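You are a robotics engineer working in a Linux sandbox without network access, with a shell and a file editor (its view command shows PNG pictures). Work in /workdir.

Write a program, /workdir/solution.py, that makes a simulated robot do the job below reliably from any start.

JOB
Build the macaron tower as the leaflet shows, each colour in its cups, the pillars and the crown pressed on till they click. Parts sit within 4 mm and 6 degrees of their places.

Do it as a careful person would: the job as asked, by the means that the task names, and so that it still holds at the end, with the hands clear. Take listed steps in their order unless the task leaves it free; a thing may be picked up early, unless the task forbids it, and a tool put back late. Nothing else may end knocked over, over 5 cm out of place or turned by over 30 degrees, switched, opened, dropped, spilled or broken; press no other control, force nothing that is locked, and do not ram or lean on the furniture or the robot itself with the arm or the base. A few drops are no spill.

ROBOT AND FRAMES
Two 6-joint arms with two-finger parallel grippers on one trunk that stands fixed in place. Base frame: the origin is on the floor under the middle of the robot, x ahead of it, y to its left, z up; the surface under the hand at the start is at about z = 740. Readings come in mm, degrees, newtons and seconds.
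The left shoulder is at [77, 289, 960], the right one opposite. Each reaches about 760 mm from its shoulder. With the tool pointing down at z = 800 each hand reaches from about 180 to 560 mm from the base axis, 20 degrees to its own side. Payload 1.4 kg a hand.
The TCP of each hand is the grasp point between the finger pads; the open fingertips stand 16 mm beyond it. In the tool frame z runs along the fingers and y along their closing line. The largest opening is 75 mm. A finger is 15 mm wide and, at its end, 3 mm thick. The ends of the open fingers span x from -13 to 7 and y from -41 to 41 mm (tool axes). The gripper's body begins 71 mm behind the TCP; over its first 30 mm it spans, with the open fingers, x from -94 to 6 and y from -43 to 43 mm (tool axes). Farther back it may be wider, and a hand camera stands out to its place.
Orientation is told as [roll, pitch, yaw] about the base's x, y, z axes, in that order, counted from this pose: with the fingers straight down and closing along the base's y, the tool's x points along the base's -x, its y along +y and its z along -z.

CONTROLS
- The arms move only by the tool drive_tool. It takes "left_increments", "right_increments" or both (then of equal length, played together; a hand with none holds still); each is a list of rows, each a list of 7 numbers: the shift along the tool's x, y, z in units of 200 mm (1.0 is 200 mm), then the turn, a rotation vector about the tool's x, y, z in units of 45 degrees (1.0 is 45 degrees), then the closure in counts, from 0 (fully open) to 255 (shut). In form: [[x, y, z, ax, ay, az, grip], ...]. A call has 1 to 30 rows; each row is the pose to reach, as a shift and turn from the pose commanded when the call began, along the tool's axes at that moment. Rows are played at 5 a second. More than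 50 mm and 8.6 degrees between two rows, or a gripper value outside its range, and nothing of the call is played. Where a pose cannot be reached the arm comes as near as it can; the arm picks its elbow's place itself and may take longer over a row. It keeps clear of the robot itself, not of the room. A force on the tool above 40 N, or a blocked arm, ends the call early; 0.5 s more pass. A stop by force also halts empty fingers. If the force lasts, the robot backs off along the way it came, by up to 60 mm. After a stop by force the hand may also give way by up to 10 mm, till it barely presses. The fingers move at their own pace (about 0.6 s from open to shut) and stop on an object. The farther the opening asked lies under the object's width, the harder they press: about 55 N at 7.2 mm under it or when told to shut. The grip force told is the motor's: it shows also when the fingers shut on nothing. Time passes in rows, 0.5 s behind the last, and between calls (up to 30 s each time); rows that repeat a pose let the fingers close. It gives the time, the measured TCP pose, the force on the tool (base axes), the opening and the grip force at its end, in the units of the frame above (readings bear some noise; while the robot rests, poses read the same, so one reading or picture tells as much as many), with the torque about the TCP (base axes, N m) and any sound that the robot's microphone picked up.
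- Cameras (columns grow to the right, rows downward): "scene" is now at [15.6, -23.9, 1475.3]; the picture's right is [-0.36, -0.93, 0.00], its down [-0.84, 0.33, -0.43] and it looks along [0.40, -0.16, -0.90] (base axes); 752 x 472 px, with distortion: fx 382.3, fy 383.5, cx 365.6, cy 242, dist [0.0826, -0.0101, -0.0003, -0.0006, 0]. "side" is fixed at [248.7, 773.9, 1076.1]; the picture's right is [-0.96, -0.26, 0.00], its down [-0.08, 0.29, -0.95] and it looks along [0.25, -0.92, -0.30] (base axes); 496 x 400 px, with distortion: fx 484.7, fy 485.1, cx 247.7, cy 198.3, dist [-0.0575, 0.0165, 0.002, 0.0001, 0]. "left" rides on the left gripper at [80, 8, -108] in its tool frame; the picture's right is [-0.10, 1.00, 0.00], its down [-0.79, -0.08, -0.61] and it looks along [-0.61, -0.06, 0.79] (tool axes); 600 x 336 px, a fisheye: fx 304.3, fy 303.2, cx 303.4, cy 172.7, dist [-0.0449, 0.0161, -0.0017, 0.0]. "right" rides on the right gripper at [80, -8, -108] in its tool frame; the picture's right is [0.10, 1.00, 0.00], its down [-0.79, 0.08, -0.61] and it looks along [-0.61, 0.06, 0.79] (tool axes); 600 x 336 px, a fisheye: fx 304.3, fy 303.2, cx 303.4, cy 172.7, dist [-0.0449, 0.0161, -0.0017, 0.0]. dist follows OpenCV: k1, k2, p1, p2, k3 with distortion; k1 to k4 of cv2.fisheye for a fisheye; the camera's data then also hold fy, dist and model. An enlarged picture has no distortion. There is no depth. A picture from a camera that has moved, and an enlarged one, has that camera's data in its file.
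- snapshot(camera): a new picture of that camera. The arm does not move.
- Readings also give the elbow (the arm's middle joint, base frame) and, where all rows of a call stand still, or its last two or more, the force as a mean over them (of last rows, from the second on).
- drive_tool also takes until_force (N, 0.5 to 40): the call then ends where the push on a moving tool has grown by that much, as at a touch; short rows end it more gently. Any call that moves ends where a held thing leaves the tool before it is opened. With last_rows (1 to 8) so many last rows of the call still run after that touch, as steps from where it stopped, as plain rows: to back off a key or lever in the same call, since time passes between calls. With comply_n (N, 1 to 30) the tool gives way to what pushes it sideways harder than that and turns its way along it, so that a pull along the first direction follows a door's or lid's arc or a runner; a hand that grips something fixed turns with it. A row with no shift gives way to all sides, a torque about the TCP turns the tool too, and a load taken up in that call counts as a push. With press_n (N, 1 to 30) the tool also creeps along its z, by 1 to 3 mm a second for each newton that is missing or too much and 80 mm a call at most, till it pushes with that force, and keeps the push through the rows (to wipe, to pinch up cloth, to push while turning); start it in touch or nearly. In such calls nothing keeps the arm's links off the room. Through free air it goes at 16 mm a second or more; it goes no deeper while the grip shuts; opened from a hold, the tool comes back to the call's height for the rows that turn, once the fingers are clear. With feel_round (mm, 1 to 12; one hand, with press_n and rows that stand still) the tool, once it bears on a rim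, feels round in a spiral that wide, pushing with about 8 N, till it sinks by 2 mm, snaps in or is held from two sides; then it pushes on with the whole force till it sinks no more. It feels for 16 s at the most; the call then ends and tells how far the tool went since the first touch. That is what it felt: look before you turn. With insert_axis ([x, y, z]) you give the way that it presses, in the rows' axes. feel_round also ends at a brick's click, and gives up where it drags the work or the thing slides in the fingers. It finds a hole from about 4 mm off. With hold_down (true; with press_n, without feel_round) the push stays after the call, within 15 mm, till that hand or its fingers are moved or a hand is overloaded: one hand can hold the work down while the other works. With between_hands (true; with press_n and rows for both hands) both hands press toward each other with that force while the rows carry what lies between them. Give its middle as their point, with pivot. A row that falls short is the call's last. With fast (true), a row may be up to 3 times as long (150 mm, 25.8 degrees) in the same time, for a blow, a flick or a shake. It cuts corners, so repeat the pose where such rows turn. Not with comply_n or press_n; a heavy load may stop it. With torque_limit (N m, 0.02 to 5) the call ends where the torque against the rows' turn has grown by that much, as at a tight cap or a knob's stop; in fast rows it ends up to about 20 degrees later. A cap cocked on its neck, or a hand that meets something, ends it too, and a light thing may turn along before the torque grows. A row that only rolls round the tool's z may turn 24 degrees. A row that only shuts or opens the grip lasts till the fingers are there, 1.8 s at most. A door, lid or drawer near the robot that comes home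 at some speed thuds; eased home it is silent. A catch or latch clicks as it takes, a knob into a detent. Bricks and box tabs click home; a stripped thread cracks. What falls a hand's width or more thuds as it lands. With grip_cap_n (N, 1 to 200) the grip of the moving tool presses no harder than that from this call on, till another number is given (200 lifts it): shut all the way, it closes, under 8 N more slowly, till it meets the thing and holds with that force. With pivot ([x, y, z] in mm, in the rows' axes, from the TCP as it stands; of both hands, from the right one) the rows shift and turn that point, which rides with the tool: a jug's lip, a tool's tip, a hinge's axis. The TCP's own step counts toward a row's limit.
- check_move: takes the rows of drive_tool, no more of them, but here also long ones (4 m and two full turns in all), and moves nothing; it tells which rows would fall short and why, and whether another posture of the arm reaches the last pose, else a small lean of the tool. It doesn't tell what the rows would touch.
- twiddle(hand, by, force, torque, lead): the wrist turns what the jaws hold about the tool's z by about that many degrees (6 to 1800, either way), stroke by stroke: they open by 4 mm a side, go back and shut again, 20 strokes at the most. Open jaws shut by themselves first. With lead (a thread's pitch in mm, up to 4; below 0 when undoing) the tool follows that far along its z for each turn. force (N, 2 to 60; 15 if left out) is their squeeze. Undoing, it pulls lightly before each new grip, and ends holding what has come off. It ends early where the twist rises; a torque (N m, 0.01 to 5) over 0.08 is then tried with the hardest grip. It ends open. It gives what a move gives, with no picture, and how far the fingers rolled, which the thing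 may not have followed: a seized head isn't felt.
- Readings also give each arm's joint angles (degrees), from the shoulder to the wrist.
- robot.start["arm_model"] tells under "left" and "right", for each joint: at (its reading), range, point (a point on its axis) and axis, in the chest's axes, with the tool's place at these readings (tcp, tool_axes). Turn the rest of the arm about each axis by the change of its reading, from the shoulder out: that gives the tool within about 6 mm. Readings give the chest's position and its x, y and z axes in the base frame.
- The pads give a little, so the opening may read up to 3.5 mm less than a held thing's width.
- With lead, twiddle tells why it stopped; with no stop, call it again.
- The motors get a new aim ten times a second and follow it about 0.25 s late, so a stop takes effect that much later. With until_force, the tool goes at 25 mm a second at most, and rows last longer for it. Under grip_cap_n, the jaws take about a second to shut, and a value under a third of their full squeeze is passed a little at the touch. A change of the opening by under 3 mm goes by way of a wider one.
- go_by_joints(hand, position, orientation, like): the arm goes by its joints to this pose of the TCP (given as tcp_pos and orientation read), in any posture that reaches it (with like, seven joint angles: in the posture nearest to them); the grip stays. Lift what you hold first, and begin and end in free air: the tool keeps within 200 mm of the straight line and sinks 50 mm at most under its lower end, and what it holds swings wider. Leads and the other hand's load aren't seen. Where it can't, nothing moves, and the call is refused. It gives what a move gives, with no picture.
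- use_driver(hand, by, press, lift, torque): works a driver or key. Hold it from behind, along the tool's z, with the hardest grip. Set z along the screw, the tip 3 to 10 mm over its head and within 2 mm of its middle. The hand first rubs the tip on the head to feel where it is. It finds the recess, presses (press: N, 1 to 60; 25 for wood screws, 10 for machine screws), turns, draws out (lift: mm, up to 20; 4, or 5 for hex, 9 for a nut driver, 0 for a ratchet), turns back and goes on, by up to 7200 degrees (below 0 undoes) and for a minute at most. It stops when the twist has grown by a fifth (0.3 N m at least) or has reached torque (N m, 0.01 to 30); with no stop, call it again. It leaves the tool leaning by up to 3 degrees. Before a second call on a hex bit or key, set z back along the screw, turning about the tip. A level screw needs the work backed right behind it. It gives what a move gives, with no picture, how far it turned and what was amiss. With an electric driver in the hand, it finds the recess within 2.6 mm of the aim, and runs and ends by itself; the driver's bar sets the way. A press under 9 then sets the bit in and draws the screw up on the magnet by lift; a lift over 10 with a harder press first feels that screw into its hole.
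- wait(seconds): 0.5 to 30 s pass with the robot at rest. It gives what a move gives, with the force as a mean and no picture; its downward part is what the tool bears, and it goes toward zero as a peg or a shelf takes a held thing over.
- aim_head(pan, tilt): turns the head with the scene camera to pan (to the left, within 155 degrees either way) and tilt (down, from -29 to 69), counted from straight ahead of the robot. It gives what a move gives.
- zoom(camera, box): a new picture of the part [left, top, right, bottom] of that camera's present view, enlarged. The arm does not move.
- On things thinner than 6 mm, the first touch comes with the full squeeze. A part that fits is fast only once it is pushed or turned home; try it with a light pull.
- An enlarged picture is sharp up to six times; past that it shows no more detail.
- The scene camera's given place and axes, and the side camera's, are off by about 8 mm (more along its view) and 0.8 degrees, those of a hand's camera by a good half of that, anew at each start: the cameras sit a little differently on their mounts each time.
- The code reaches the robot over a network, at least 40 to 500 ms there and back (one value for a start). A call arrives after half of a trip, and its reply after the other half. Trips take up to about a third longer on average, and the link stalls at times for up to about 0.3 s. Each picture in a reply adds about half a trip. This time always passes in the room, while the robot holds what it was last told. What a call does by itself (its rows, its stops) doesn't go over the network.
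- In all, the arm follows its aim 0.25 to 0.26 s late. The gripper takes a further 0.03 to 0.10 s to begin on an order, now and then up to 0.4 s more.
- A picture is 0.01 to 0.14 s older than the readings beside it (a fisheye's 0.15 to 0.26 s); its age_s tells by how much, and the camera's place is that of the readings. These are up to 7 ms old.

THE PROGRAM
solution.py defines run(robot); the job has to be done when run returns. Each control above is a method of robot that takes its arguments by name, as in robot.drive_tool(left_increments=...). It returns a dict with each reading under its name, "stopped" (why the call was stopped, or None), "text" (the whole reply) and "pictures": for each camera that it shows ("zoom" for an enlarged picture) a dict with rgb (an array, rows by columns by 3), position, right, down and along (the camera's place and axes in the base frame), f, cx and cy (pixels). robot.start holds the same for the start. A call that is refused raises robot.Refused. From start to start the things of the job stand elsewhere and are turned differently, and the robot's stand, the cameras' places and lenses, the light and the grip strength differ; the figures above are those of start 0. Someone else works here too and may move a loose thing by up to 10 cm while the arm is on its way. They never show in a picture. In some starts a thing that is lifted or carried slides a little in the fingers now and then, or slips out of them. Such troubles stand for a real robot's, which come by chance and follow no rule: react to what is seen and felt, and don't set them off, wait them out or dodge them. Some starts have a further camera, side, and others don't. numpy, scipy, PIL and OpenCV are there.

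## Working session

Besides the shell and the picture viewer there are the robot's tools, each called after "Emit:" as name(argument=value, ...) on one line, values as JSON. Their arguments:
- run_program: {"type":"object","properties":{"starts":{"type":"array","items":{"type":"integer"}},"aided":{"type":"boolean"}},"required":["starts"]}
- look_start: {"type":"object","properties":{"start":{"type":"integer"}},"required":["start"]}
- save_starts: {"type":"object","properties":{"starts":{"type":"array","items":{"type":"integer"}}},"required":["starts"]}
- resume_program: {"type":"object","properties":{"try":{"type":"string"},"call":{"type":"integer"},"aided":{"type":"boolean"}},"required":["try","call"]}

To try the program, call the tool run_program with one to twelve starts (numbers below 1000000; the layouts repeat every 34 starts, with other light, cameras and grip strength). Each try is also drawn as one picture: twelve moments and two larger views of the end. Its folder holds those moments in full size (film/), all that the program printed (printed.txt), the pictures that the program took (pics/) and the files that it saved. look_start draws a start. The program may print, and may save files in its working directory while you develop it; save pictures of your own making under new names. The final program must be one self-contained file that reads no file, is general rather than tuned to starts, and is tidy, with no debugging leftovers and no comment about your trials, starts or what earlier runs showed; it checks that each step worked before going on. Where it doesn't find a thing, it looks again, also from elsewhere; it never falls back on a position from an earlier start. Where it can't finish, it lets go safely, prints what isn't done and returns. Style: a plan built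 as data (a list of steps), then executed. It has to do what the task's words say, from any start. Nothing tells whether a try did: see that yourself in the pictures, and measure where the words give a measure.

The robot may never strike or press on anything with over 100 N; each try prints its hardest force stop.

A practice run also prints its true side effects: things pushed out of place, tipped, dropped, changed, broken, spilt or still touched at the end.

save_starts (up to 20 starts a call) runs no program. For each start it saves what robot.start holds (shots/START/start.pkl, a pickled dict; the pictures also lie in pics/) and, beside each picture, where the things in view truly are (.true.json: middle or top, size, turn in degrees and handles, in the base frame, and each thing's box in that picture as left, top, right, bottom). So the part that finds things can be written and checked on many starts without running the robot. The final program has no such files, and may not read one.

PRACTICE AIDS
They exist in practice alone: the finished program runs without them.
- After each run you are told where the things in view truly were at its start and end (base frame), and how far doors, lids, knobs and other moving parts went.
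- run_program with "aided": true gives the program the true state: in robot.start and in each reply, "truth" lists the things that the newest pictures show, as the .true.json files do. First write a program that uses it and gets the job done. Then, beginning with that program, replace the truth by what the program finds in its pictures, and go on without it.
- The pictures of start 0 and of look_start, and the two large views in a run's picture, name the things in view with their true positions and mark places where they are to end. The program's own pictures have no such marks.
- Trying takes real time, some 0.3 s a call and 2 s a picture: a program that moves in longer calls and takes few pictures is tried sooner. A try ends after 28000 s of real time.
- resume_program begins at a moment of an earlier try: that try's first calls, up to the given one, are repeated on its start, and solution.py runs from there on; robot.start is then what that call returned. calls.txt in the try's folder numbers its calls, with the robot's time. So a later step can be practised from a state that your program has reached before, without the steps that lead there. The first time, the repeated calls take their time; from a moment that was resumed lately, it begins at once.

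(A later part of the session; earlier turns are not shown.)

```bash
cd /workdir; cat src/40_room.py
```

```text
# ---------------------------------------------------------------------------------------------- the room

TRAY_HALF, TRAY_FLOOR, TRAY_RIM = np.array([165.0, 107.0]), 4.0, 13.0
LEAFLET_HALF_WIDTH, LEAFLET_DEPTH, LEAFLET_HEIGHT = 210.0, 157.0, 252.0
CELL, MAP_CORNER, MAP_SHAPE = 3.0, np.array([120.0, -950.0]), (270, 500)


@dataclass(eq=False)
class Thing:
    name: str
    pose: Pose
    host: "Thing" = None      # the part of the tower that it has been put on

    @property
    def shape(self):
        return SHAPES[self.name]

    @property
    def built(self):
        return self.name == "base" or self.host is not None

    def pieces(self):
        return pieces_of(self.name, self.pose)

    def cylinders(self):
        """Upright cylinders (x, y, radius, bottom, top) that cover it."""
        found = []
        for solid in self.shape.solids:
            radius, ends = max(r for r, _ in solid), self.pose.at([UP * solid[0][1], UP * solid[-1][1]])
            rise = radius * np.sin(np.radians(self.pose.tilt))
            found.append([*ends.mean(0)[:2], radius + flat_distance(*ends) / 2, ends[:, 2].min() - rise,
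                          ends[:, 2].max() + rise])
        return found


def gap(across, upward):
    """The distance from a solid, given the distances from its side and from its top or bottom."""
    return np.where((across > 0) & (upward > 0), np.hypot(across, upward), np.maximum(across, upward))


def gap_to_stand(points):
    return gap(np.maximum(points[:, 0] - STAND_FRONT, np.abs(points[:, 1]) - STAND_HALF_WIDTH), points[:, 2] - STAND_TOP)


class Room:
    """What is known of the things on the table, and of what the arms must not touch."""

    def __init__(self):
        self.things = []
        self.tray = self.leaflet = self.table = self.table_half = None
        self.unexplored_top = TABLE + 110

    def all(self, name):
        return [thing for thing in self.things if thing.name == name]

    def one(self, name):
        found = self.all(name)
        if not found:
            raise Trouble(f"the {name} is not to be seen")
        return found[0]

    def loose(self, name):
        return [thing for thing in self.all(name) if not thing.built]

    @property
    def deck(self):
        """The tower's top plate."""
        return max((thing for thing in self.things if thing.built and thing.shape.colour == "white"),
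                   key=lambda thing: thing.pose.p[2])

    def outside_tray(self, points):
        return np.max(np.abs(self.tray.local(points)[..., :2]) - TRAY_HALF, axis=-1)

    def outside_table(self, points):
        return np.max(np.abs(self.table.local(points)[..., :2]) - self.table_half, axis=-1)

    def ground(self, point):
        return TABLE + (TRAY_FLOOR if self.tray and self.outside_tray(point) < 0 else 0)

    def leaflet_cloud(self):
        corners = np.array([(0, 0), (LEAFLET_DEPTH, LEAFLET_HEIGHT), (LEAFLET_DEPTH + 10, 0), (0, 0)])
        section = np.vstack([np.linspace(a, b, 6) for a, b in zip(corners, corners[1:])])
        return self.leaflet.at([(x, y, z) for x, z in section for y in np.linspace(-1, 1, 9) * LEAFLET_HALF_WIDTH])

    def around(self, point, but=()):
        """The pieces of the things that stand near a point."""
        return [piece for thing in self.things if thing not in but and flat_distance(thing.pose.p, point) < 220
                for piece in thing.pieces()]

    def obstacles(self, things):
        """A function that gives each sphere's distance from the furniture and the given things."""
        cylinders = np.array([c for thing in things for c in thing.cylinders()])

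        def distances(points):
            places, z = points[:, :3], points[:, 2]
            gaps = [z - self.unexplored_top, np.hypot(places[:, 0], places[:, 1]) - MAST_RADIUS, gap_to_stand(places)]
            if len(cylinders):
                across = np.hypot(places[:, :1] - cylinders[:, 0], places[:, 1:2] - cylinders[:, 1]) - cylinders[:, 2]
                gaps.append(gap(across, np.maximum(cylinders[:, 3] - z[:, None], z[:, None] - cylinders[:, 4])).min(1))
            if self.tray:
                outside = self.outside_tray(places)
                gaps += [gap(outside, z - TABLE - TRAY_FLOOR), gap(np.abs(outside + 5) - 5, z - TABLE - TRAY_RIM)]
            if self.leaflet:
                x, y, height = self.leaflet.local(places).T
                before = (height * LEAFLET_DEPTH - x * LEAFLET_HEIGHT) / np.hypot(LEAFLET_DEPTH, LEAFLET_HEIGHT)
                beside = np.abs(y) - LEAFLET_HALF_WIDTH if self.table else before
                gaps.append(gap(beside, np.maximum(before, height - LEAFLET_HEIGHT)) - 3)
            if self.table:
                x, y, _ = self.table.local(places).T
                gaps += [self.table_half[0] + 15 - x, self.table_half[1] + 40 + y]
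            return np.min(gaps, axis=0) - points[:, 3]

        return distances


def map_of(view, image, z):
    """An image of the view, laid out on a map of the level z; and where the view shows that level."""
    cells = np.moveaxis(np.indices(MAP_SHAPE), 0, -1) * CELL + MAP_CORNER
    points = np.concatenate([cells, np.full(MAP_SHAPE + (1,), z)], -1)
    pixels = view.project(points).astype(np.float32)
    visible = cv2.remap(cv2.dilate(view.hand_mask, np.ones((7, 7), np.uint8)), pixels, None, cv2.INTER_NEAREST, borderValue=1) == 0
    visible &= np.linalg.norm(points - view.camera.p, axis=-1) < 2.2 * (view.camera.p[2] - z)
    return cv2.remap(image, pixels, None, cv2.INTER_LINEAR) * visible, visible


def table_map(views):
    """A map of the table's level: 1 where some view shows the bare table, -1 where only something else."""
    likeness, visible = zip(*(map_of(view, view.likeness("table") * (view.value > 45), TABLE) for view in views))
    return np.where(np.max(likeness, axis=0) > 0.5, 1, -1).astype(np.float32) * np.any(visible, axis=0)


def peaks_of(image, least, spacing):
    """Where the image is at its highest, as (row, column), the highest first."""
    peaks = np.argwhere((image == cv2.dilate(image, np.ones((2 * spacing + 1,) * 2, np.uint8))) & (image > least))
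    return peaks[np.argsort(-image[tuple(peaks.T)])]


def match_pattern(chart, points, signs, yaws):
    """The level pose at which points with the given signs agree best with the map, and how well (up to 1)."""
    size = int(np.linalg.norm(points, axis=1).max() / CELL) + 2
    chart, best = cv2.GaussianBlur(chart, (0, 0), 0.8), (None, -1.0)
    for yaw in yaws:
        kernel = np.zeros((2 * size + 1,) * 2, np.float32)
        cells = np.round(points @ about_z(yaw)[:2, :2].T / CELL).astype(int) + size
        np.add.at(kernel, tuple(cells.T), signs / len(signs))
        scores = cv2.filter2D(chart, -1, kernel, borderType=cv2.BORDER_CONSTANT)
        cell = np.unravel_index(scores.argmax(), scores.shape)
        if scores[cell] > best[1]:
            best = Pose([*(np.array(cell) * CELL + MAP_CORNER), TABLE], about_z(yaw)), float(scores[cell])
    return best


def find_outline_on_table(chart, low, high, yaws, open_behind=False):
    """Finds a rectangle that covers the table, from low to high in its own axes."""
    points = np.moveaxis(np.mgrid[low[0] - 12:high[0] + 12:2, low[1] - 12:high[1] + 12:2], 0, -1).reshape(-1, 2) + 1
    outside = np.max(np.maximum(low - points, points - high), axis=1)
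    keep = (outside > -12) & (points[:, 0] < (high[0] - 12 if open_behind else np.inf))
    pose, _ = match_pattern(chart, points[keep], np.sign(outside[keep]), yaws)
    return match_pattern(chart, points[keep], np.sign(outside[keep]), pose.yaw + np.arange(-2, 2.1, 0.5))


def find_furniture(room, views):
    """Finds the table, and on it the tray and the leaflet."""
    chart = table_map(views)
    bare = cv2.morphologyEx((chart > 0).astype(np.uint8), cv2.MORPH_OPEN, np.ones((4, 4), np.uint8))
    _, labels, stats, _ = cv2.connectedComponentsWithStats(cv2.dilate(bare, np.ones((7, 7), np.uint8)))
    cells = np.argwhere((labels == 1 + stats[1:, cv2.CC_STAT_AREA].argmax()) & (bare > 0))
    middle, size, yaw = cv2.minAreaRect((cells * CELL + MAP_CORNER).astype(np.float32))
    room.table = Pose([*middle, TABLE], about_z(wrap(yaw, 90)))
    room.table_half = np.array(sorted(size)) / 2
    room.tray, tray_score = find_outline_on_table(chart, -TRAY_HALF, TRAY_HALF, np.arange(-90, 90, 4))
    room.leaflet, leaflet_score = find_outline_on_table(
        chart, np.array([0, -LEAFLET_HALF_WIDTH]), np.array([90, LEAFLET_HALF_WIDTH]), np.arange(-32, 33, 4), True)
    return min(tray_score, leaflet_score)


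# ---------------------------------------------------------------------------------------------- finding things

def plate_guesses(view, name):
    """Poses at which a plate's cups would lie on gold rings of the picture."""
    shape, cups = SHAPES[name], np.array(cup_places(name))
    radius = np.hypot(*np.mgrid[-9:10, -9:10]) * CELL
    on_ring, inside = (radius > CUP_INNER) & (radius < CUP_OUTER), radius < CUP_INNER - 4
    gold, _ = map_of(view, np.clip(view.likeness("gold"), 0, 1), TABLE + shape.floor + 2)
    scores = cv2.filter2D(gold, -1, on_ring / on_ring.sum() - inside / inside.sum())
    rings = np.array([[*(cell * CELL + MAP_CORNER), TABLE + shape.floor] for cell in peaks_of(scores, 0.22, 8)[:30]])
    chord, ranked = flat_distance(*cups[:2]), []
    for a, b in itertools.permutations(rings, 2):
        if abs(flat_distance(a, b) / chord - 1) < 0.2:
            axes = about_z(heading(b - a) - heading(cups[1] - cups[0]))
            pose = Pose((a + b) / 2 - axes @ cups[:2].mean(0), axes)
            offs = np.linalg.norm(pose.at(cups)[:, None] - rings, axis=-1)
            matched = offs.min(1) < 18
            ranked.append((matched.sum(), pose, cups[matched], view.project(rings[offs.argmin(1)[matched]])))
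    for count, pose, points, pixels in sorted(ranked, key=lambda entry: -entry[0])[:2]:
        if count >= max(2, len(cups) - 3):
            change = least_squares(lambda x: np.r_[(view.project(pose.nudged(x).at(points)) - pixels).ravel(),
                                                   x[:3] / 15, x[3:] / [2, 2, 10]], np.zeros(6)).x
            yield pose.nudged(change)


def blob_guesses(view, name, blocked):
    """Poses at which a macaron or a gold part would stand on thick patches of its colour."""
    shape = SHAPES[name]
    mask = cv2.morphologyEx((view.likeness(shape.colour) > 0.55).astype(np.uint8), cv2.MORPH_CLOSE,
                            np.ones((3, 3), np.uint8))
    depth = cv2.GaussianBlur(cv2.distanceTransform(mask * (blocked == 0), cv2.DIST_L2, 5), (0, 0), 1.5)
    heights = [16] if name in FLAVOURS else np.arange(shape.solids[0][-1][1], 15, -18)
    for (row, column), height in itertools.product(peaks_of(depth, 2.5, 5), heights):
        point = view.on_level([column, row], TABLE + height)
        if flat_distance(point, view.camera.p) < 650 and 7 < depth[row, column] / view.scale(point) < 30:
            yield Pose([*point[:2], TABLE])


def guesses(room, view, name, but=()):
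    if SHAPES[name].colour == "white":
        return plate_guesses(view, name)
    plates = [piece for thing in room.things if thing not in but
              and thing.shape.colour == "white" and SHAPES[name].colour == "gold" for piece in thing.pieces()]
    return blob_guesses(view, name, view.hidden(plates))


def filled(view, name, pose, others):
    """The share of a part's visible inside that has its colour."""
    pieces = [Piece(name, MACARON[-3:], pose)] if name in FLAVOURS else pieces_of(name, pose)
    mask = np.zeros(view.shape, np.uint8)
    for piece in pieces:
        view.paint(mask, piece.borders(view), 0)
    hidden = view.hidden(other for other in others if other.solid is not RING and other.spoils(pieces[0], view))
    inside = (cv2.erode(mask, np.ones((3, 3), np.uint8)) > 0) & (hidden == 0)
    return float(np.mean(view.likeness(SHAPES[name].colour)[inside] > 0.4)) if inside.any() else 0.0


def test_guess(room, view, name, guess, reach, but=()):
    """Fits a part that stands near the guess. Gives the fit, and how well it agrees with the picture (up to 1)."""
    others = room.around(guess.p, but)
    level = Pose([*guess.p[:2], room.ground(guess.p)], about_z(guess.yaw))
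    fit = fit_part(view, name, level, [10, 10, 2.5, 1, 1, 8], others, reach)
    if abs(fit.pose.p[2] - level.p[2]) > 8 or not fit.share:
        return fit, 0.0
    return fit, fit.share * (1 if SHAPES[name].colour == "white" else filled(view, name, fit.pose, others))


def examine(room, views, name, guess, source):
    """Tests a guess in the view that it came from, then in the nearest others. Gives the pose, and a score that
    is positive where the thing is there."""
    fits, score, evidence = [], 0.0, 0.0
    for view in sorted(views, key=lambda view: (view is not source, np.linalg.norm(view.camera.p - guess.p))):
        if view.shows(guess.p) and evidence < 4:
            fit, quality = test_guess(room, view, name, guess, 6.0 if fits else 9.0)
            score += (quality - 0.45) * fit.seen * min(view.scale(guess.p), 1.0)
            evidence += fit.seen
            if quality > 0.55 and fit.seen > 0.3:
                fits.append((fit.seen * view.scale(guess.p) ** 2, fit.pose))
                guess = fits[0][1]
        if not fits:
            return guess, -1.0
    weights = [weight for weight, _ in fits]
    pose = guess.nudged(np.average([guess.change_to(pose) for _, pose in fits], axis=0, weights=weights))
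    return Pose([*pose.p[:2], room.ground(pose.p)], about_z(pose.yaw)), score


def missing(room):
    """The names of the things that the plan needs and that have not been found."""
    needed = Counter(["base"] + [step[1] for step in PLAN])
    return needed - Counter(thing.name for thing in room.things)


def is_vacant(room, name, pose, but=()):
    if room.table and room.outside_table(pose.p) > 10:
        return False
    if room.leaflet and room.table:
        x, y, _ = room.leaflet.local(pose.p)
        if x > -5 and abs(y) < LEAFLET_HALF_WIDTH:
            return False
    return all(flat_distance(pose.p, thing.pose.p) > thing.shape.radius + SHAPES[name].radius - 10
               for thing in room.things if thing.pose.p[2] < TABLE + 15 and thing not in but)


def find_missing(room, views):
    """Adds to the room whichever of the missing things the views show."""
    for group in (("base",), ("large tier",), ("small tier",), FLAVOURS + ("crown", "long pillar", "short pillar")):
        found = []
        for name in (name for name in group if missing(room)[name]):
            settled = []
            for view, guess in ((view, guess) for view in views for guess in guesses(room, view, name)):
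                if is_vacant(room, name, guess) and all(flat_distance(guess.p, place) > 22 for place in settled):
                    pose, score = examine(room, views, name, guess, view)
                    found.append((score, name, pose))
                    if score > 0.3:
                        settled.append(pose.p)
                    if score > 0.5 and len(group) == 1:
                        break
        for score, name, pose in sorted(found, key=lambda entry: -entry[0]):
            if score > 0.08 and missing(room)[name] and is_vacant(room, name, pose):
                room.things.append(Thing(name, pose))


def sight(room, view, thing, spread, reach=6.0):
    """The fit of a thing near where it is thought to be."""
    return fit_part(view, thing.name, thing.pose, spread, room.around(thing.pose.p, [thing]), reach)


def review(room, view):
    """Takes note of loose things near the hand that have been moved."""
    unconfirmed = [thing for thing in room.things if not thing.built and thing is not view.hand.load
                   and flat_distance(thing.pose.p, view.tool.p) < 280
                   and not (view.shows(thing.pose.p) and sight(room, view, thing, [5, 5, 2, 1, 1, 4]).good)]
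    for name in {thing.name for thing in unconfirmed}:
        for guess in guesses(room, view, name, unconfirmed):
            thing = min((thing for thing in unconfirmed if thing.name == name),
                        key=lambda thing: flat_distance(thing.pose.p, guess.p), default=None)
            if thing and flat_distance(thing.pose.p, guess.p) < 140 and is_vacant(room, name, guess, [thing]):
                fit, quality = test_guess(room, view, name, guess, 9.0, [thing])
                if quality > 0.75 and fit.seen > 0.5 and view.scale(guess.p) > 0.8:
                    if flat_distance(thing.pose.p, fit.pose.p) > 20 or flat_distance(fit.pose.p, view.tool.p) < 40:
                        thing.pose = upright(fit.pose)
                    unconfirmed.remove(thing)


def sight_tower(room, view):
    """Corrects the tower's place, and how its top plate is turned. Tells whether the picture showed them."""
    deck, tower = room.deck, [thing for thing in room.things if thing.built]
    parts = [deck] + [thing for thing in tower if thing.shape.colour == "gold"]

    def move(motion):
        shift = motion.at(deck.pose.p) - deck.pose.p
        for thing in tower:
            thing.pose = motion @ thing.pose if deck in (thing, thing.host) else thing.pose.shifted(shift)

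    for reach in (4.0, 10.0):
        level = Pose((TABLE - room.one("base").pose.p[2]) * UP)
        fit = fit_outline(view, [piece.moved(level) for part in parts for piece in part.pieces()], level @ deck.pose,
                          [reach, reach, 2.5, 0.3, 0.3, reach], room.around(deck.pose.p, parts), reach)
        if fit.good and fit.count > 35:
            move(upright(fit.pose) @ deck.pose.inverse())
            return True
    return False
```

```bash
cd /workdir; cat src/50_hand.py src/60_survey.py
```

```text
# ---------------------------------------------------------------------------------------------- the hands

FULL_OPENING = 75.0
# An arm's errors: six joint offsets, six sags under its weight, a shift of the whole arm and one of the gripper.
ERRORS_LIKELY = np.r_[np.zeros(6), 0, 0.7, 0.4, 0.5, 1.0, 0, np.zeros(6)]
ERRORS_SPREAD = np.r_[1.5, 1, 1, 2.5, 2.5, 2.5, 0.01, 0.6, 0.5, 0.6, 0.6, 0.01, 12, 12, 10, 2, 1, 2]


def true_joints(hand, q, errors):
    return q + errors[:6] + errors[6:12] * gravity_arms(hand, q)


def true_pose(hand, q, errors):
    return forward(hand, true_joints(hand, q, errors)).shifted(errors[12:15]) @ Pose(errors[15:])


def friction(hand, q):
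    """How far each joint trails its command."""
    return np.array([0.2, 0.14, 0.2, 0.28, 0.22, 0.25]) + [0, 0.88, 0.25, 0.16, 0.35, 0] * np.abs(gravity_arms(hand, q))


def rows_between(a, b):
    """How many rows at full pace lie between two poses."""
    cosine = (np.trace(a.R.T @ b.R) - 1) / 2
    return max(np.linalg.norm(b.p - a.p) / 36, np.degrees(np.arccos(np.clip(cosine, -1, 1))) / 6.0)


class Hand:
    """One arm with its gripper and camera. Poses are true ones; joint angles are those that the motors read."""

    def __init__(self, robot, name, readings, room):
        self.robot, self.name, self.readings, self.room = robot, name, readings, room
        self.errors, self.mount, self.cast = ERRORS_LIKELY, nominal_mount(name), np.zeros(2)
        self.grip, self.load, self.hold, self.other = 0, None, None, None
        self.aim, self.slack = self.joints, np.zeros(6)
        self.snags, self.clicked = [], False

    def reading(self, key):
        return np.array(self.readings[f"{self.name}_{key}"], float)

    @property
    def read_pose(self):
        axes = Rotation.from_euler("xyz", self.reading("orientation"), degrees=True).as_matrix()
        return Pose(self.reading("tcp_pos"), axes @ TOOL_DOWN)

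    @property
    def joints(self):
        coarse, fine = self.reading("joint angles")[[0, 1, 3, 4, 5, 6]], inverse(self.name, self.read_pose)
        return coarse if fine is None or np.abs(fine - coarse).max() > 0.2 else fine

    def pose_at(self, q):
        return true_pose(self.name, q, self.errors)

    @property
    def pose(self):
        return self.pose_at(self.joints)

    @property
    def opening(self):
        return float(self.reading("grip_width"))

    def joints_for(self, pose, spare=3.0):
        """The joint angles for a pose; None where it is out of reach."""
        q = inverse(self.name, pose.shifted(-self.errors[12:15]) @ Pose(-self.errors[15:]))
        if q is None:
            return None
        q = 2 * q - true_joints(self.name, q, self.errors)
        return q if np.all((q > JOINT_RANGE[:, 0] + spare) & (q < JOINT_RANGE[:, 1] - spare)) else None

    def call(self, control, **arguments):
        reply = getattr(self.robot, control)(**arguments)
        self.readings.update({key: value for key, value in reply.items() if key.startswith(("left_", "right_"))})
        for sound in re.findall("snap|click|pop", reply.get("heard") or ""):
            self.clicked = sound != "pop"
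        return reply

    # ---- looking

    def look(self, box=None):
        reply = self.call("zoom", camera=self.name, box=box) if box else self.call("snapshot", camera=self.name)
        picture = reply["pictures"]["zoom" if box else self.name]
        return View(picture, self)

    def pose_to_see(self, point, distance, axes, off_axis=22.0):
        """The pose with these axes in which a point shows just beyond the fingertips."""
        return Pose(point - axes @ (self.mount.p + distance * about_y(-off_axis)[:, 2]), axes)

    # ---- keeping clear

    def tool_spheres(self, opening=None, load=None, hold=None):
        spheres = [gripper_spheres(self.opening if opening is None else opening),
                   np.r_[self.mount.at([0, 0, -13]), 16]]
        if load:
            points = np.vstack([hold.at(points[::4]) for points in map(cloud, load.shape.solids)])
            spheres.append(np.c_[points, np.zeros(len(points))])
        return np.vstack(spheres)

    def gaps(self, tool_spheres, things, other_joints):
        """A function that tells, for given joint angles, how far each of the arm's spheres keeps from the things,
        the furniture, the other arm and its own shoulder."""
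        others = np.vstack(arm_spheres(self.other.name, other_joints, self.other.tool_spheres()))
        others = others[others[:, 3] > 3] + [0, 0, 0, 25]
        distances, shift = self.room.obstacles(things), np.r_[self.errors[12:15], 0]
        tool_spheres = tool_spheres + np.r_[self.errors[15:], 0]

        def at(q):
            tool, links, root = arm_spheres(self.name, true_joints(self.name, q, self.errors), tool_spheres)
            spheres = np.vstack([tool, links]) + shift
            found = np.minimum(distances(spheres), apart(spheres, others))
            as_read = gap_to_stand(forward(self.name, q).at(tool_spheres[:, :3])) - tool_spheres[:, 3] - 3
            found[:len(tool)] = np.min([found[:len(tool)], apart(tool, root), as_read], axis=0)
            return found

        return at

    def clearance(self):
        """A function that tells how far the arm, as it is, keeps from everything at given joint angles."""
        gaps = self.gaps(self.tool_spheres(None, self.load, self.hold),
                         [thing for thing in self.room.things if thing is not self.load], self.other.joints)
        return lambda q: gaps(q).min()

    # ---- moving

    def send(self, rows, **options):
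        reply = self.call("drive_tool", **{f"{self.name}_increments": rows}, **options)
        if "out of reach" in reply["text"]:
            reply = {**reply, "stopped": reply["stopped"] or "a row fell short"}
        if reply["stopped"] or "press_n" in options:
            self.aim = self.joints + friction(self.name, self.joints) * self.slack
        return reply

    def row(self, origin, aim):
        step = forward(self.name, origin).inverse() @ forward(self.name, aim)
        return [*map(float, step.p / 200), *map(float, turn_of(step.R) / 45), self.grip]

    def follow(self, path, pace=1.0, touching=False, **options):
        """Drives along joint angles, easing in and out. Each joint's command leads it by its friction."""
        poses = [forward(self.name, q) for q in path]
        lengths = np.r_[0, np.cumsum([rows_between(a, b) / pace + 1e-6 for a, b in zip(poses, poses[1:])])]
        for count in itertools.count(2):
            steps = np.minimum(np.minimum(0.12 * 2.5 ** np.arange(count)[::-1], 0.5 * (1 + np.arange(count))), 1)
            if steps.sum() >= lengths[-1]:
                break
        marks = np.cumsum(steps) / steps.sum() * lengths[-1]
        stations = np.stack([np.interp(marks, lengths, angles) for angles in np.transpose(path)], -1)
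        spans, slack, aims = np.ptp(path, axis=0), self.slack, [(self.aim, self.slack)]
        for previous, q in zip([path[0], *stations], stations):
            slack = np.clip(slack + (spans > 0.08) * (q - previous) / 0.03, -1, 1)
            last, aim = aims[-1][0], np.where(spans > 0.08, q + friction(self.name, q) * slack, self.aim)
            parts = 1 + int(rows_between(forward(self.name, last), forward(self.name, aim)) / 1.2)
            aims += [(part, slack) for part in np.linspace(last, aim, parts + 1)[1:]]
        aims = aims[1:] + aims[-1:]
        while aims:
            origin, rows = self.aim, []
            while aims and len(rows) < 30 and (not rows or np.linalg.norm(rows[-1][3:6]) < 2):
                self.aim, self.slack = aims.pop(0)
                rows.append(self.row(origin, self.aim))
            reply = self.send(rows, **options)
            if reply["stopped"]:
                return reply
        if not touching and np.linalg.norm(self.reading("contact_force")) < 12:
            q, lag = self.joints, friction(self.name, self.joints)
            self.aim = np.clip(self.aim + 0.4 * (spans > 0.4) * (q + lag * self.slack - self.aim),
                               q - lag - 0.3, q + lag + 0.3)
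        return reply

    def glide(self, goal, pace=0.4, **options):
        """Moves in a straight line."""
        start = self.pose
        shares = np.linspace(0, 1, 2 + int(4 * rows_between(start, goal)))[1:]
        path = [self.joints_for(start.nudged(start.change_to(goal) * share), 1.5) for share in shares]
        if path[-1] is None:
            raise Trouble("a pose is out of reach")
        return self.follow([self.joints] + [q for q in path if q is not None], pace, **options)

    def settle(self, goal, within):
        """Corrects until the tool is in line with the goal."""
        for _ in range(4):
            if np.linalg.norm(self.pose.change_to(goal) * [1, 1, 0.4, 1, 1, 0.4]) < within:
                break
            if self.pose.p[2] > goal.p[2] + 7 and self.reading("contact_force")[2] > 5:
                self.snag(f"something is under the {self.name} hand")
            self.check(self.glide(goal))

    def check(self, reply):
        if reply["stopped"]:
            self.snag(f"the {self.name} hand was stopped: {reply['stopped']}")

    def snag(self, what):
        """Gives up a move, and remembers to avoid this pose."""
        self.snags.append(self.pose)
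        raise Trouble(what)

    def retreats(self, q):
        """Joint angles that are higher up or nearer to the shoulder than the given ones."""
        pose = self.pose_at(q)
        inward = -toward(SIDE[self.name] * q[0])
        found = [self.joints_for(pose.shifted(up * UP + back * inward), 6.0)
                 for up, back in ((50, 0), (40, 60), (110, 20), (110, 110), (190, 60), (40, 170), (200, 190))]
        found += [np.array([q[0], *tucked, 90, q[5]]) for tucked in ((5, 88, 79), (-12, 102, 79), (15, 75, 79))]
        return [q for q in found if q is not None]

    def route(self, end):
        """Joint angles along a short way to the end that keeps clear of everything."""
        clear, start = self.clearance(), self.joints
        nodes = [start, end] + self.retreats(start) + self.retreats(end)
        poses = [forward(self.name, q) for q in nodes]
        lengths = np.array([[rows_between(a, b) for b in poses] for a in poses])
        stops = range(2, len(nodes))
        ways = [(0, *via, 1) for count in range(3) for via in itertools.permutations(stops, count)]
        ways.sort(key=lambda way: sum(lengths[leg] + 0.5 for leg in zip(way, way[1:])))
        ends = [(poses[index].p, clear(nodes[index])) for index in (0, 1)]

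        def leg(a, b):
            return np.linspace(nodes[a], nodes[b], 3 + int(2.5 * lengths[a, b]))[1:]

        @functools.lru_cache(maxsize=None)
        def is_free(a, b, margin):
            return all(clear(q) > min(margin, *(room - 3 + 0.12 * np.linalg.norm(forward(self.name, q).p - place)
                                                for place, room in ends)) for q in leg(a, b))

        for margin in (28, 12):
            for way in ways:
                if all(is_free(a, b, margin) for a, b in zip(way, way[1:])):
                    return np.vstack([start] + [leg(a, b) for a, b in zip(way, way[1:])])
        raise Trouble(f"the {self.name} hand finds no free way")

    def travel(self, goal):
        end = self.joints_for(goal, 1.0)
        if end is None:
            raise Trouble("a pose is out of reach")
        self.check(self.follow(self.route(end)))

    @property
    def rest(self):
        return Pose([250, -SIDE[self.name] * 470, 1000], tool_axes(-SIDE[self.name] * 20, 0))

    def park(self):
        if np.linalg.norm(self.pose.p - self.rest.p) > 30:
            self.travel(self.rest)

    def lower(self, goal, within=2.0):
        """Comes down on a goal from above, lining up on the way."""
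        above = goal.shifted(9 * UP)
        for _ in range(3):
            self.check(self.glide(above))
            self.settle(above, 1.8)
            self.check(self.glide(goal, 0.2, touching=True))
            if flat_distance(self.pose.p, goal.p) < within:
                break
        short = self.pose.p[2] - goal.p[2]
        if 2.5 < short < 9:
            self.check(self.glide(goal.shifted(-short * UP), 0.2, touching=True))
        if self.pose.p[2] > goal.p[2] + 6:
            self.snag(f"something is under the {self.name} hand")

    def rise(self, height):
        self.check(self.glide(self.pose.shifted(height * UP)))

    def set_opening(self, opening, **options):
        """Opens or shuts the fingers. The joints are relaxed first, so that the jolt does not shift the hand."""
        origin, parts = self.aim, 1 + int(rows_between(forward(self.name, self.aim), self.read_pose))
        self.aim, self.slack = self.joints, np.zeros(6)
        rows = [self.row(origin, aim) for aim in [*np.linspace(origin, self.aim, parts + 1)[1:], self.aim]]
        self.grip = int(round(255 * np.clip(1 - opening / FULL_OPENING, 0, 1)))
        return self.send(rows + [self.row(origin, self.aim)], **options)

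    def push(self, force):
        """Presses straight down, then takes the push off again."""
        for newtons in (force, 1):
            self.send([[0, 0, 0, 0, 0, 0, self.grip]] * 15, press_n=newtons,
                      insert_axis=[float(v) for v in -self.pose.R[2]])
# ---------------------------------------------------------------------------------------------- getting to know the room

FINGER_BOX = [170, 60, 430, 320]
FIRST_LOOKS = ((250, -230, 1010, 0, 0), (300, -330, 1030, -10, 15), (230, -100, 1020, -20, 5))
SURVEY = {"right": ((310, -20), (330, -520), (560, -620)), "left": ((600, 90), (330, 100), (340, 290), (600, 290))}
SEARCH = {"right": ((330, -20), (330, -250), (330, -520), (560, -620), (520, -350), (540, -60)),
          "left": ((330, 100), (600, 90), (340, 290), (600, 290))}


def colour_cast(view):
    """How far the camera shifts tints, told by the table's."""
    samples, cast = view.tint[(view.value > 50) & (view.hidden() == 0)] - TINT["table"], np.zeros(2)
    for width in (0.17, 0.1, 0.06, 0.06):
        near = samples[np.linalg.norm(samples - cast, axis=1) < width]
        cast = np.median(near, axis=0) if len(near) else cast
    return cast


def sight_base(view):
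    for guess in plate_guesses(view, "base"):
        fit = fit_part(view, "base", guess, [30, 30, 30, 9, 9, 9], reach=5.0)
        if fit.share > 0.7 and fit.seen > 0.4:
            return fit
    return None


def sightings_of(room, views):
    """Each thing's place in each view that shows it well."""
    for view, thing in itertools.product(views, room.things):
        if view.shows(thing.pose.p):
            spread = [30, 30, 30, 9, 9, 9] if thing.shape.colour == "white" else [30, 30, 30, 1, 1, 1]
            fit = sight(room, view, thing, spread, 8.0)
            if fit.share > 0.7 and fit.seen > 0.5:
                yield view, thing, fit


def calibrate(room, sightings, views):
    """Fits the arms' errors and the things' places so that all sightings agree and show things standing level."""
    hands = list({view.hand.name: view.hand for view, _, _ in sightings}.values())
    things = list({id(thing): thing for _, thing, _ in sightings}.values())
    size = len(ERRORS_LIKELY)
    data = []
    for view, thing, fit in sightings:
        white = thing.shape.colour == "white"
        floor = [0.7, 0.7, 0.7, 0.2, 0.2, 0.15] if white else [1, 1, 1, 2, 2, 90]
        doubt = np.linalg.inv(fit.information + 1e-4 * np.eye(6)) + np.diag(floor) ** 2
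        sight = unit(fit.pose.p - view.camera.p)
        doubt[:3, :3] += np.outer(sight, sight) * (0.004 if white else 0.03) ** 2 * np.sum((fit.pose.p - view.camera.p) ** 2)
        data.append((view, thing, view.tool.inverse() @ fit.pose, np.linalg.inv(np.linalg.cholesky(doubt))))
    for width in (30, 6, 3, 3):
        slopes = {}
        for view in views:
            view.place()
            nudged = (true_pose(view.hand.name, view.joints, view.hand.errors + way) for way in 0.01 * np.eye(size))
            slopes[id(view)] = np.array([view.tool.change_to(pose) for pose in nudged]).T / 0.01
        spread = np.r_[np.tile(ERRORS_SPREAD, len(hands)), np.tile([100, 100, 100, 100], len(things))]
        spread[size * len(hands) + 2::4] = [1.5 if thing.name in FLAVOURS else 0.3 for thing in things]
        matrix = [np.diag(1 / spread)]
        misses = [np.r_[np.concatenate([ERRORS_LIKELY - hand.errors for hand in hands]),
                        np.ravel([[0, 0, room.ground(t.pose.p) - t.pose.p[2], 0] for t in things])] / spread]
        for view, thing, relative, weight in data:
            pose, slope = view.tool @ relative, slopes[id(view)]
            yaw = pose.yaw - wrap(pose.yaw - thing.pose.yaw, 360 / max(len(thing.shape.cups), 1))
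            miss = weight @ pose.change_to(Pose(thing.pose.p, about_z(yaw)))
            row = np.zeros((6, len(spread)))
            first = size * hands.index(view.hand)
            row[:, first:first + size] = slope
            row[:3, first:first + size] += np.cross(np.radians(slope[3:].T), pose.p - view.tool.p).T
            row[[0, 1, 2, 5], size * len(hands) + 4 * things.index(thing) + np.arange(4)] = -1
            trust = (1 + miss @ miss / width ** 2) ** -0.5
            matrix.append(trust * weight @ row)
            misses.append(trust * miss)
        change = np.linalg.lstsq(np.vstack(matrix), np.concatenate(misses), rcond=None)[0]
        for index, hand in enumerate(hands):
            hand.errors = hand.errors + change[size * index:size * (index + 1)]
        for thing, (x, y, z, yaw) in zip(things, change[size * len(hands):].reshape(-1, 4)):
            thing.pose = thing.pose.nudged([x, y, z, 0, 0, yaw])
    for view in views:
        view.place()


def viewpoints(hand, point, distances, rolls=(0,), pitches=(0, 12, 25), margin=30):
    """Free poses from which the hand sees a point, with their joint angles."""
    bearing, clear = heading(point - SHOULDER[hand.name]), hand.clearance()
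    for distance, pitch, roll, swing in itertools.product(distances, pitches, rolls, (0, 25, -25)):
        pose = hand.pose_to_see(point, distance, tool_axes(bearing + swing, pitch, roll))
        q = hand.joints_for(pose, 8.0)
        if (q is not None and q[2] > 35 and pose.p[0] > 190 and not stand_hides(pose.at(hand.mount.p), point)
                and clear(q) > margin):
            yield pose, q


def look_at(hand, point, distances=(380, 320, 450, 540), rolls=(0, 45, -45, 90, -90)):
    """Takes a picture of a point from wherever the hand can get to; None where it cannot."""
    for roll in rolls:
        for pose, _ in viewpoints(hand, point, distances, (roll,)):
            hand.travel(pose)
            return hand.look()
    return None


def prepare(hand, sightings, views):
    """Calibrates a hand's camera and, by sightings of the base, its arm."""
    room = hand.room
    if room.things:
        poses = [pose for pose, _ in viewpoints(hand, room.one("base").pose.p, (400, 460, 540), pitches=(15, 30, 40))]
    else:
        poses = [Pose([x, y, z], tool_axes(bearing, pitch)) for x, y, z, bearing, pitch in FIRST_LOOKS]
    for index, pose in enumerate(poses[:5]):
        hand.travel(pose)
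        if index == 0:
            hand.mount, error = fit_mount(hand.look(FINGER_BOX), hand.mount)
            if error > 2:
                raise Trouble(f"the {hand.name} camera does not show the fingers")
        view = hand.look()
        hand.cast = hand.cast + colour_cast(view)
        view.balance(hand.cast)
        views.append(view)
        fit = sight_base(view)
        if fit:
            break
    else:
        raise Trouble("the base is not to be seen")
    if not room.things:
        room.things.append(Thing("base", Pose([*fit.pose.p[:2], TABLE], about_z(fit.pose.yaw))))
        room.leaflet = Pose([fit.pose.p[0] + 90, 0, TABLE])
    base = room.one("base")
    sightings.append((view, base, fit))
    calibrate(room, sightings, views)
    options = list(viewpoints(hand, base.pose.p, (260, 330, 400, 480), (-85, -45, 0, 45, 85), (-12, 5, 22, 38)))
    visited = [view.joints]
    for _ in range(min(len(options), 5)):
        visited.append(max((q for _, q in options), key=lambda q: min(
            np.linalg.norm((q - other) * [1.5, 1, 1, 1, 1.5, 0.4]) for other in visited)))
    for q in sorted(visited[1:], key=lambda q: q[5]):
        hand.check(hand.follow(hand.route(q)))
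        views.append(hand.look())
        fit = sight_base(views[-1])
        if fit:
            sightings.append((views[-1], base, fit))
    calibrate(room, sightings, views)


def survey(room, hands):
    """Calibrates both hands and finds everything on the table."""
    sightings, views = [], []
    hands["left"].park()
    for hand in hands["right"], hands["left"]:
        prepare(hand, sightings, views)
        views += filter(None, [look_at(hand, np.array([x, y, TABLE])) for x, y in SURVEY[hand.name]])
        hand.park()
    for _ in range(2):
        find_furniture(room, views)
        find_missing(room, views)
        calibrate(room, list(sightings_of(room, views)), views)
    find_furniture(room, views)
    room.unexplored_top = TABLE
    return views
```

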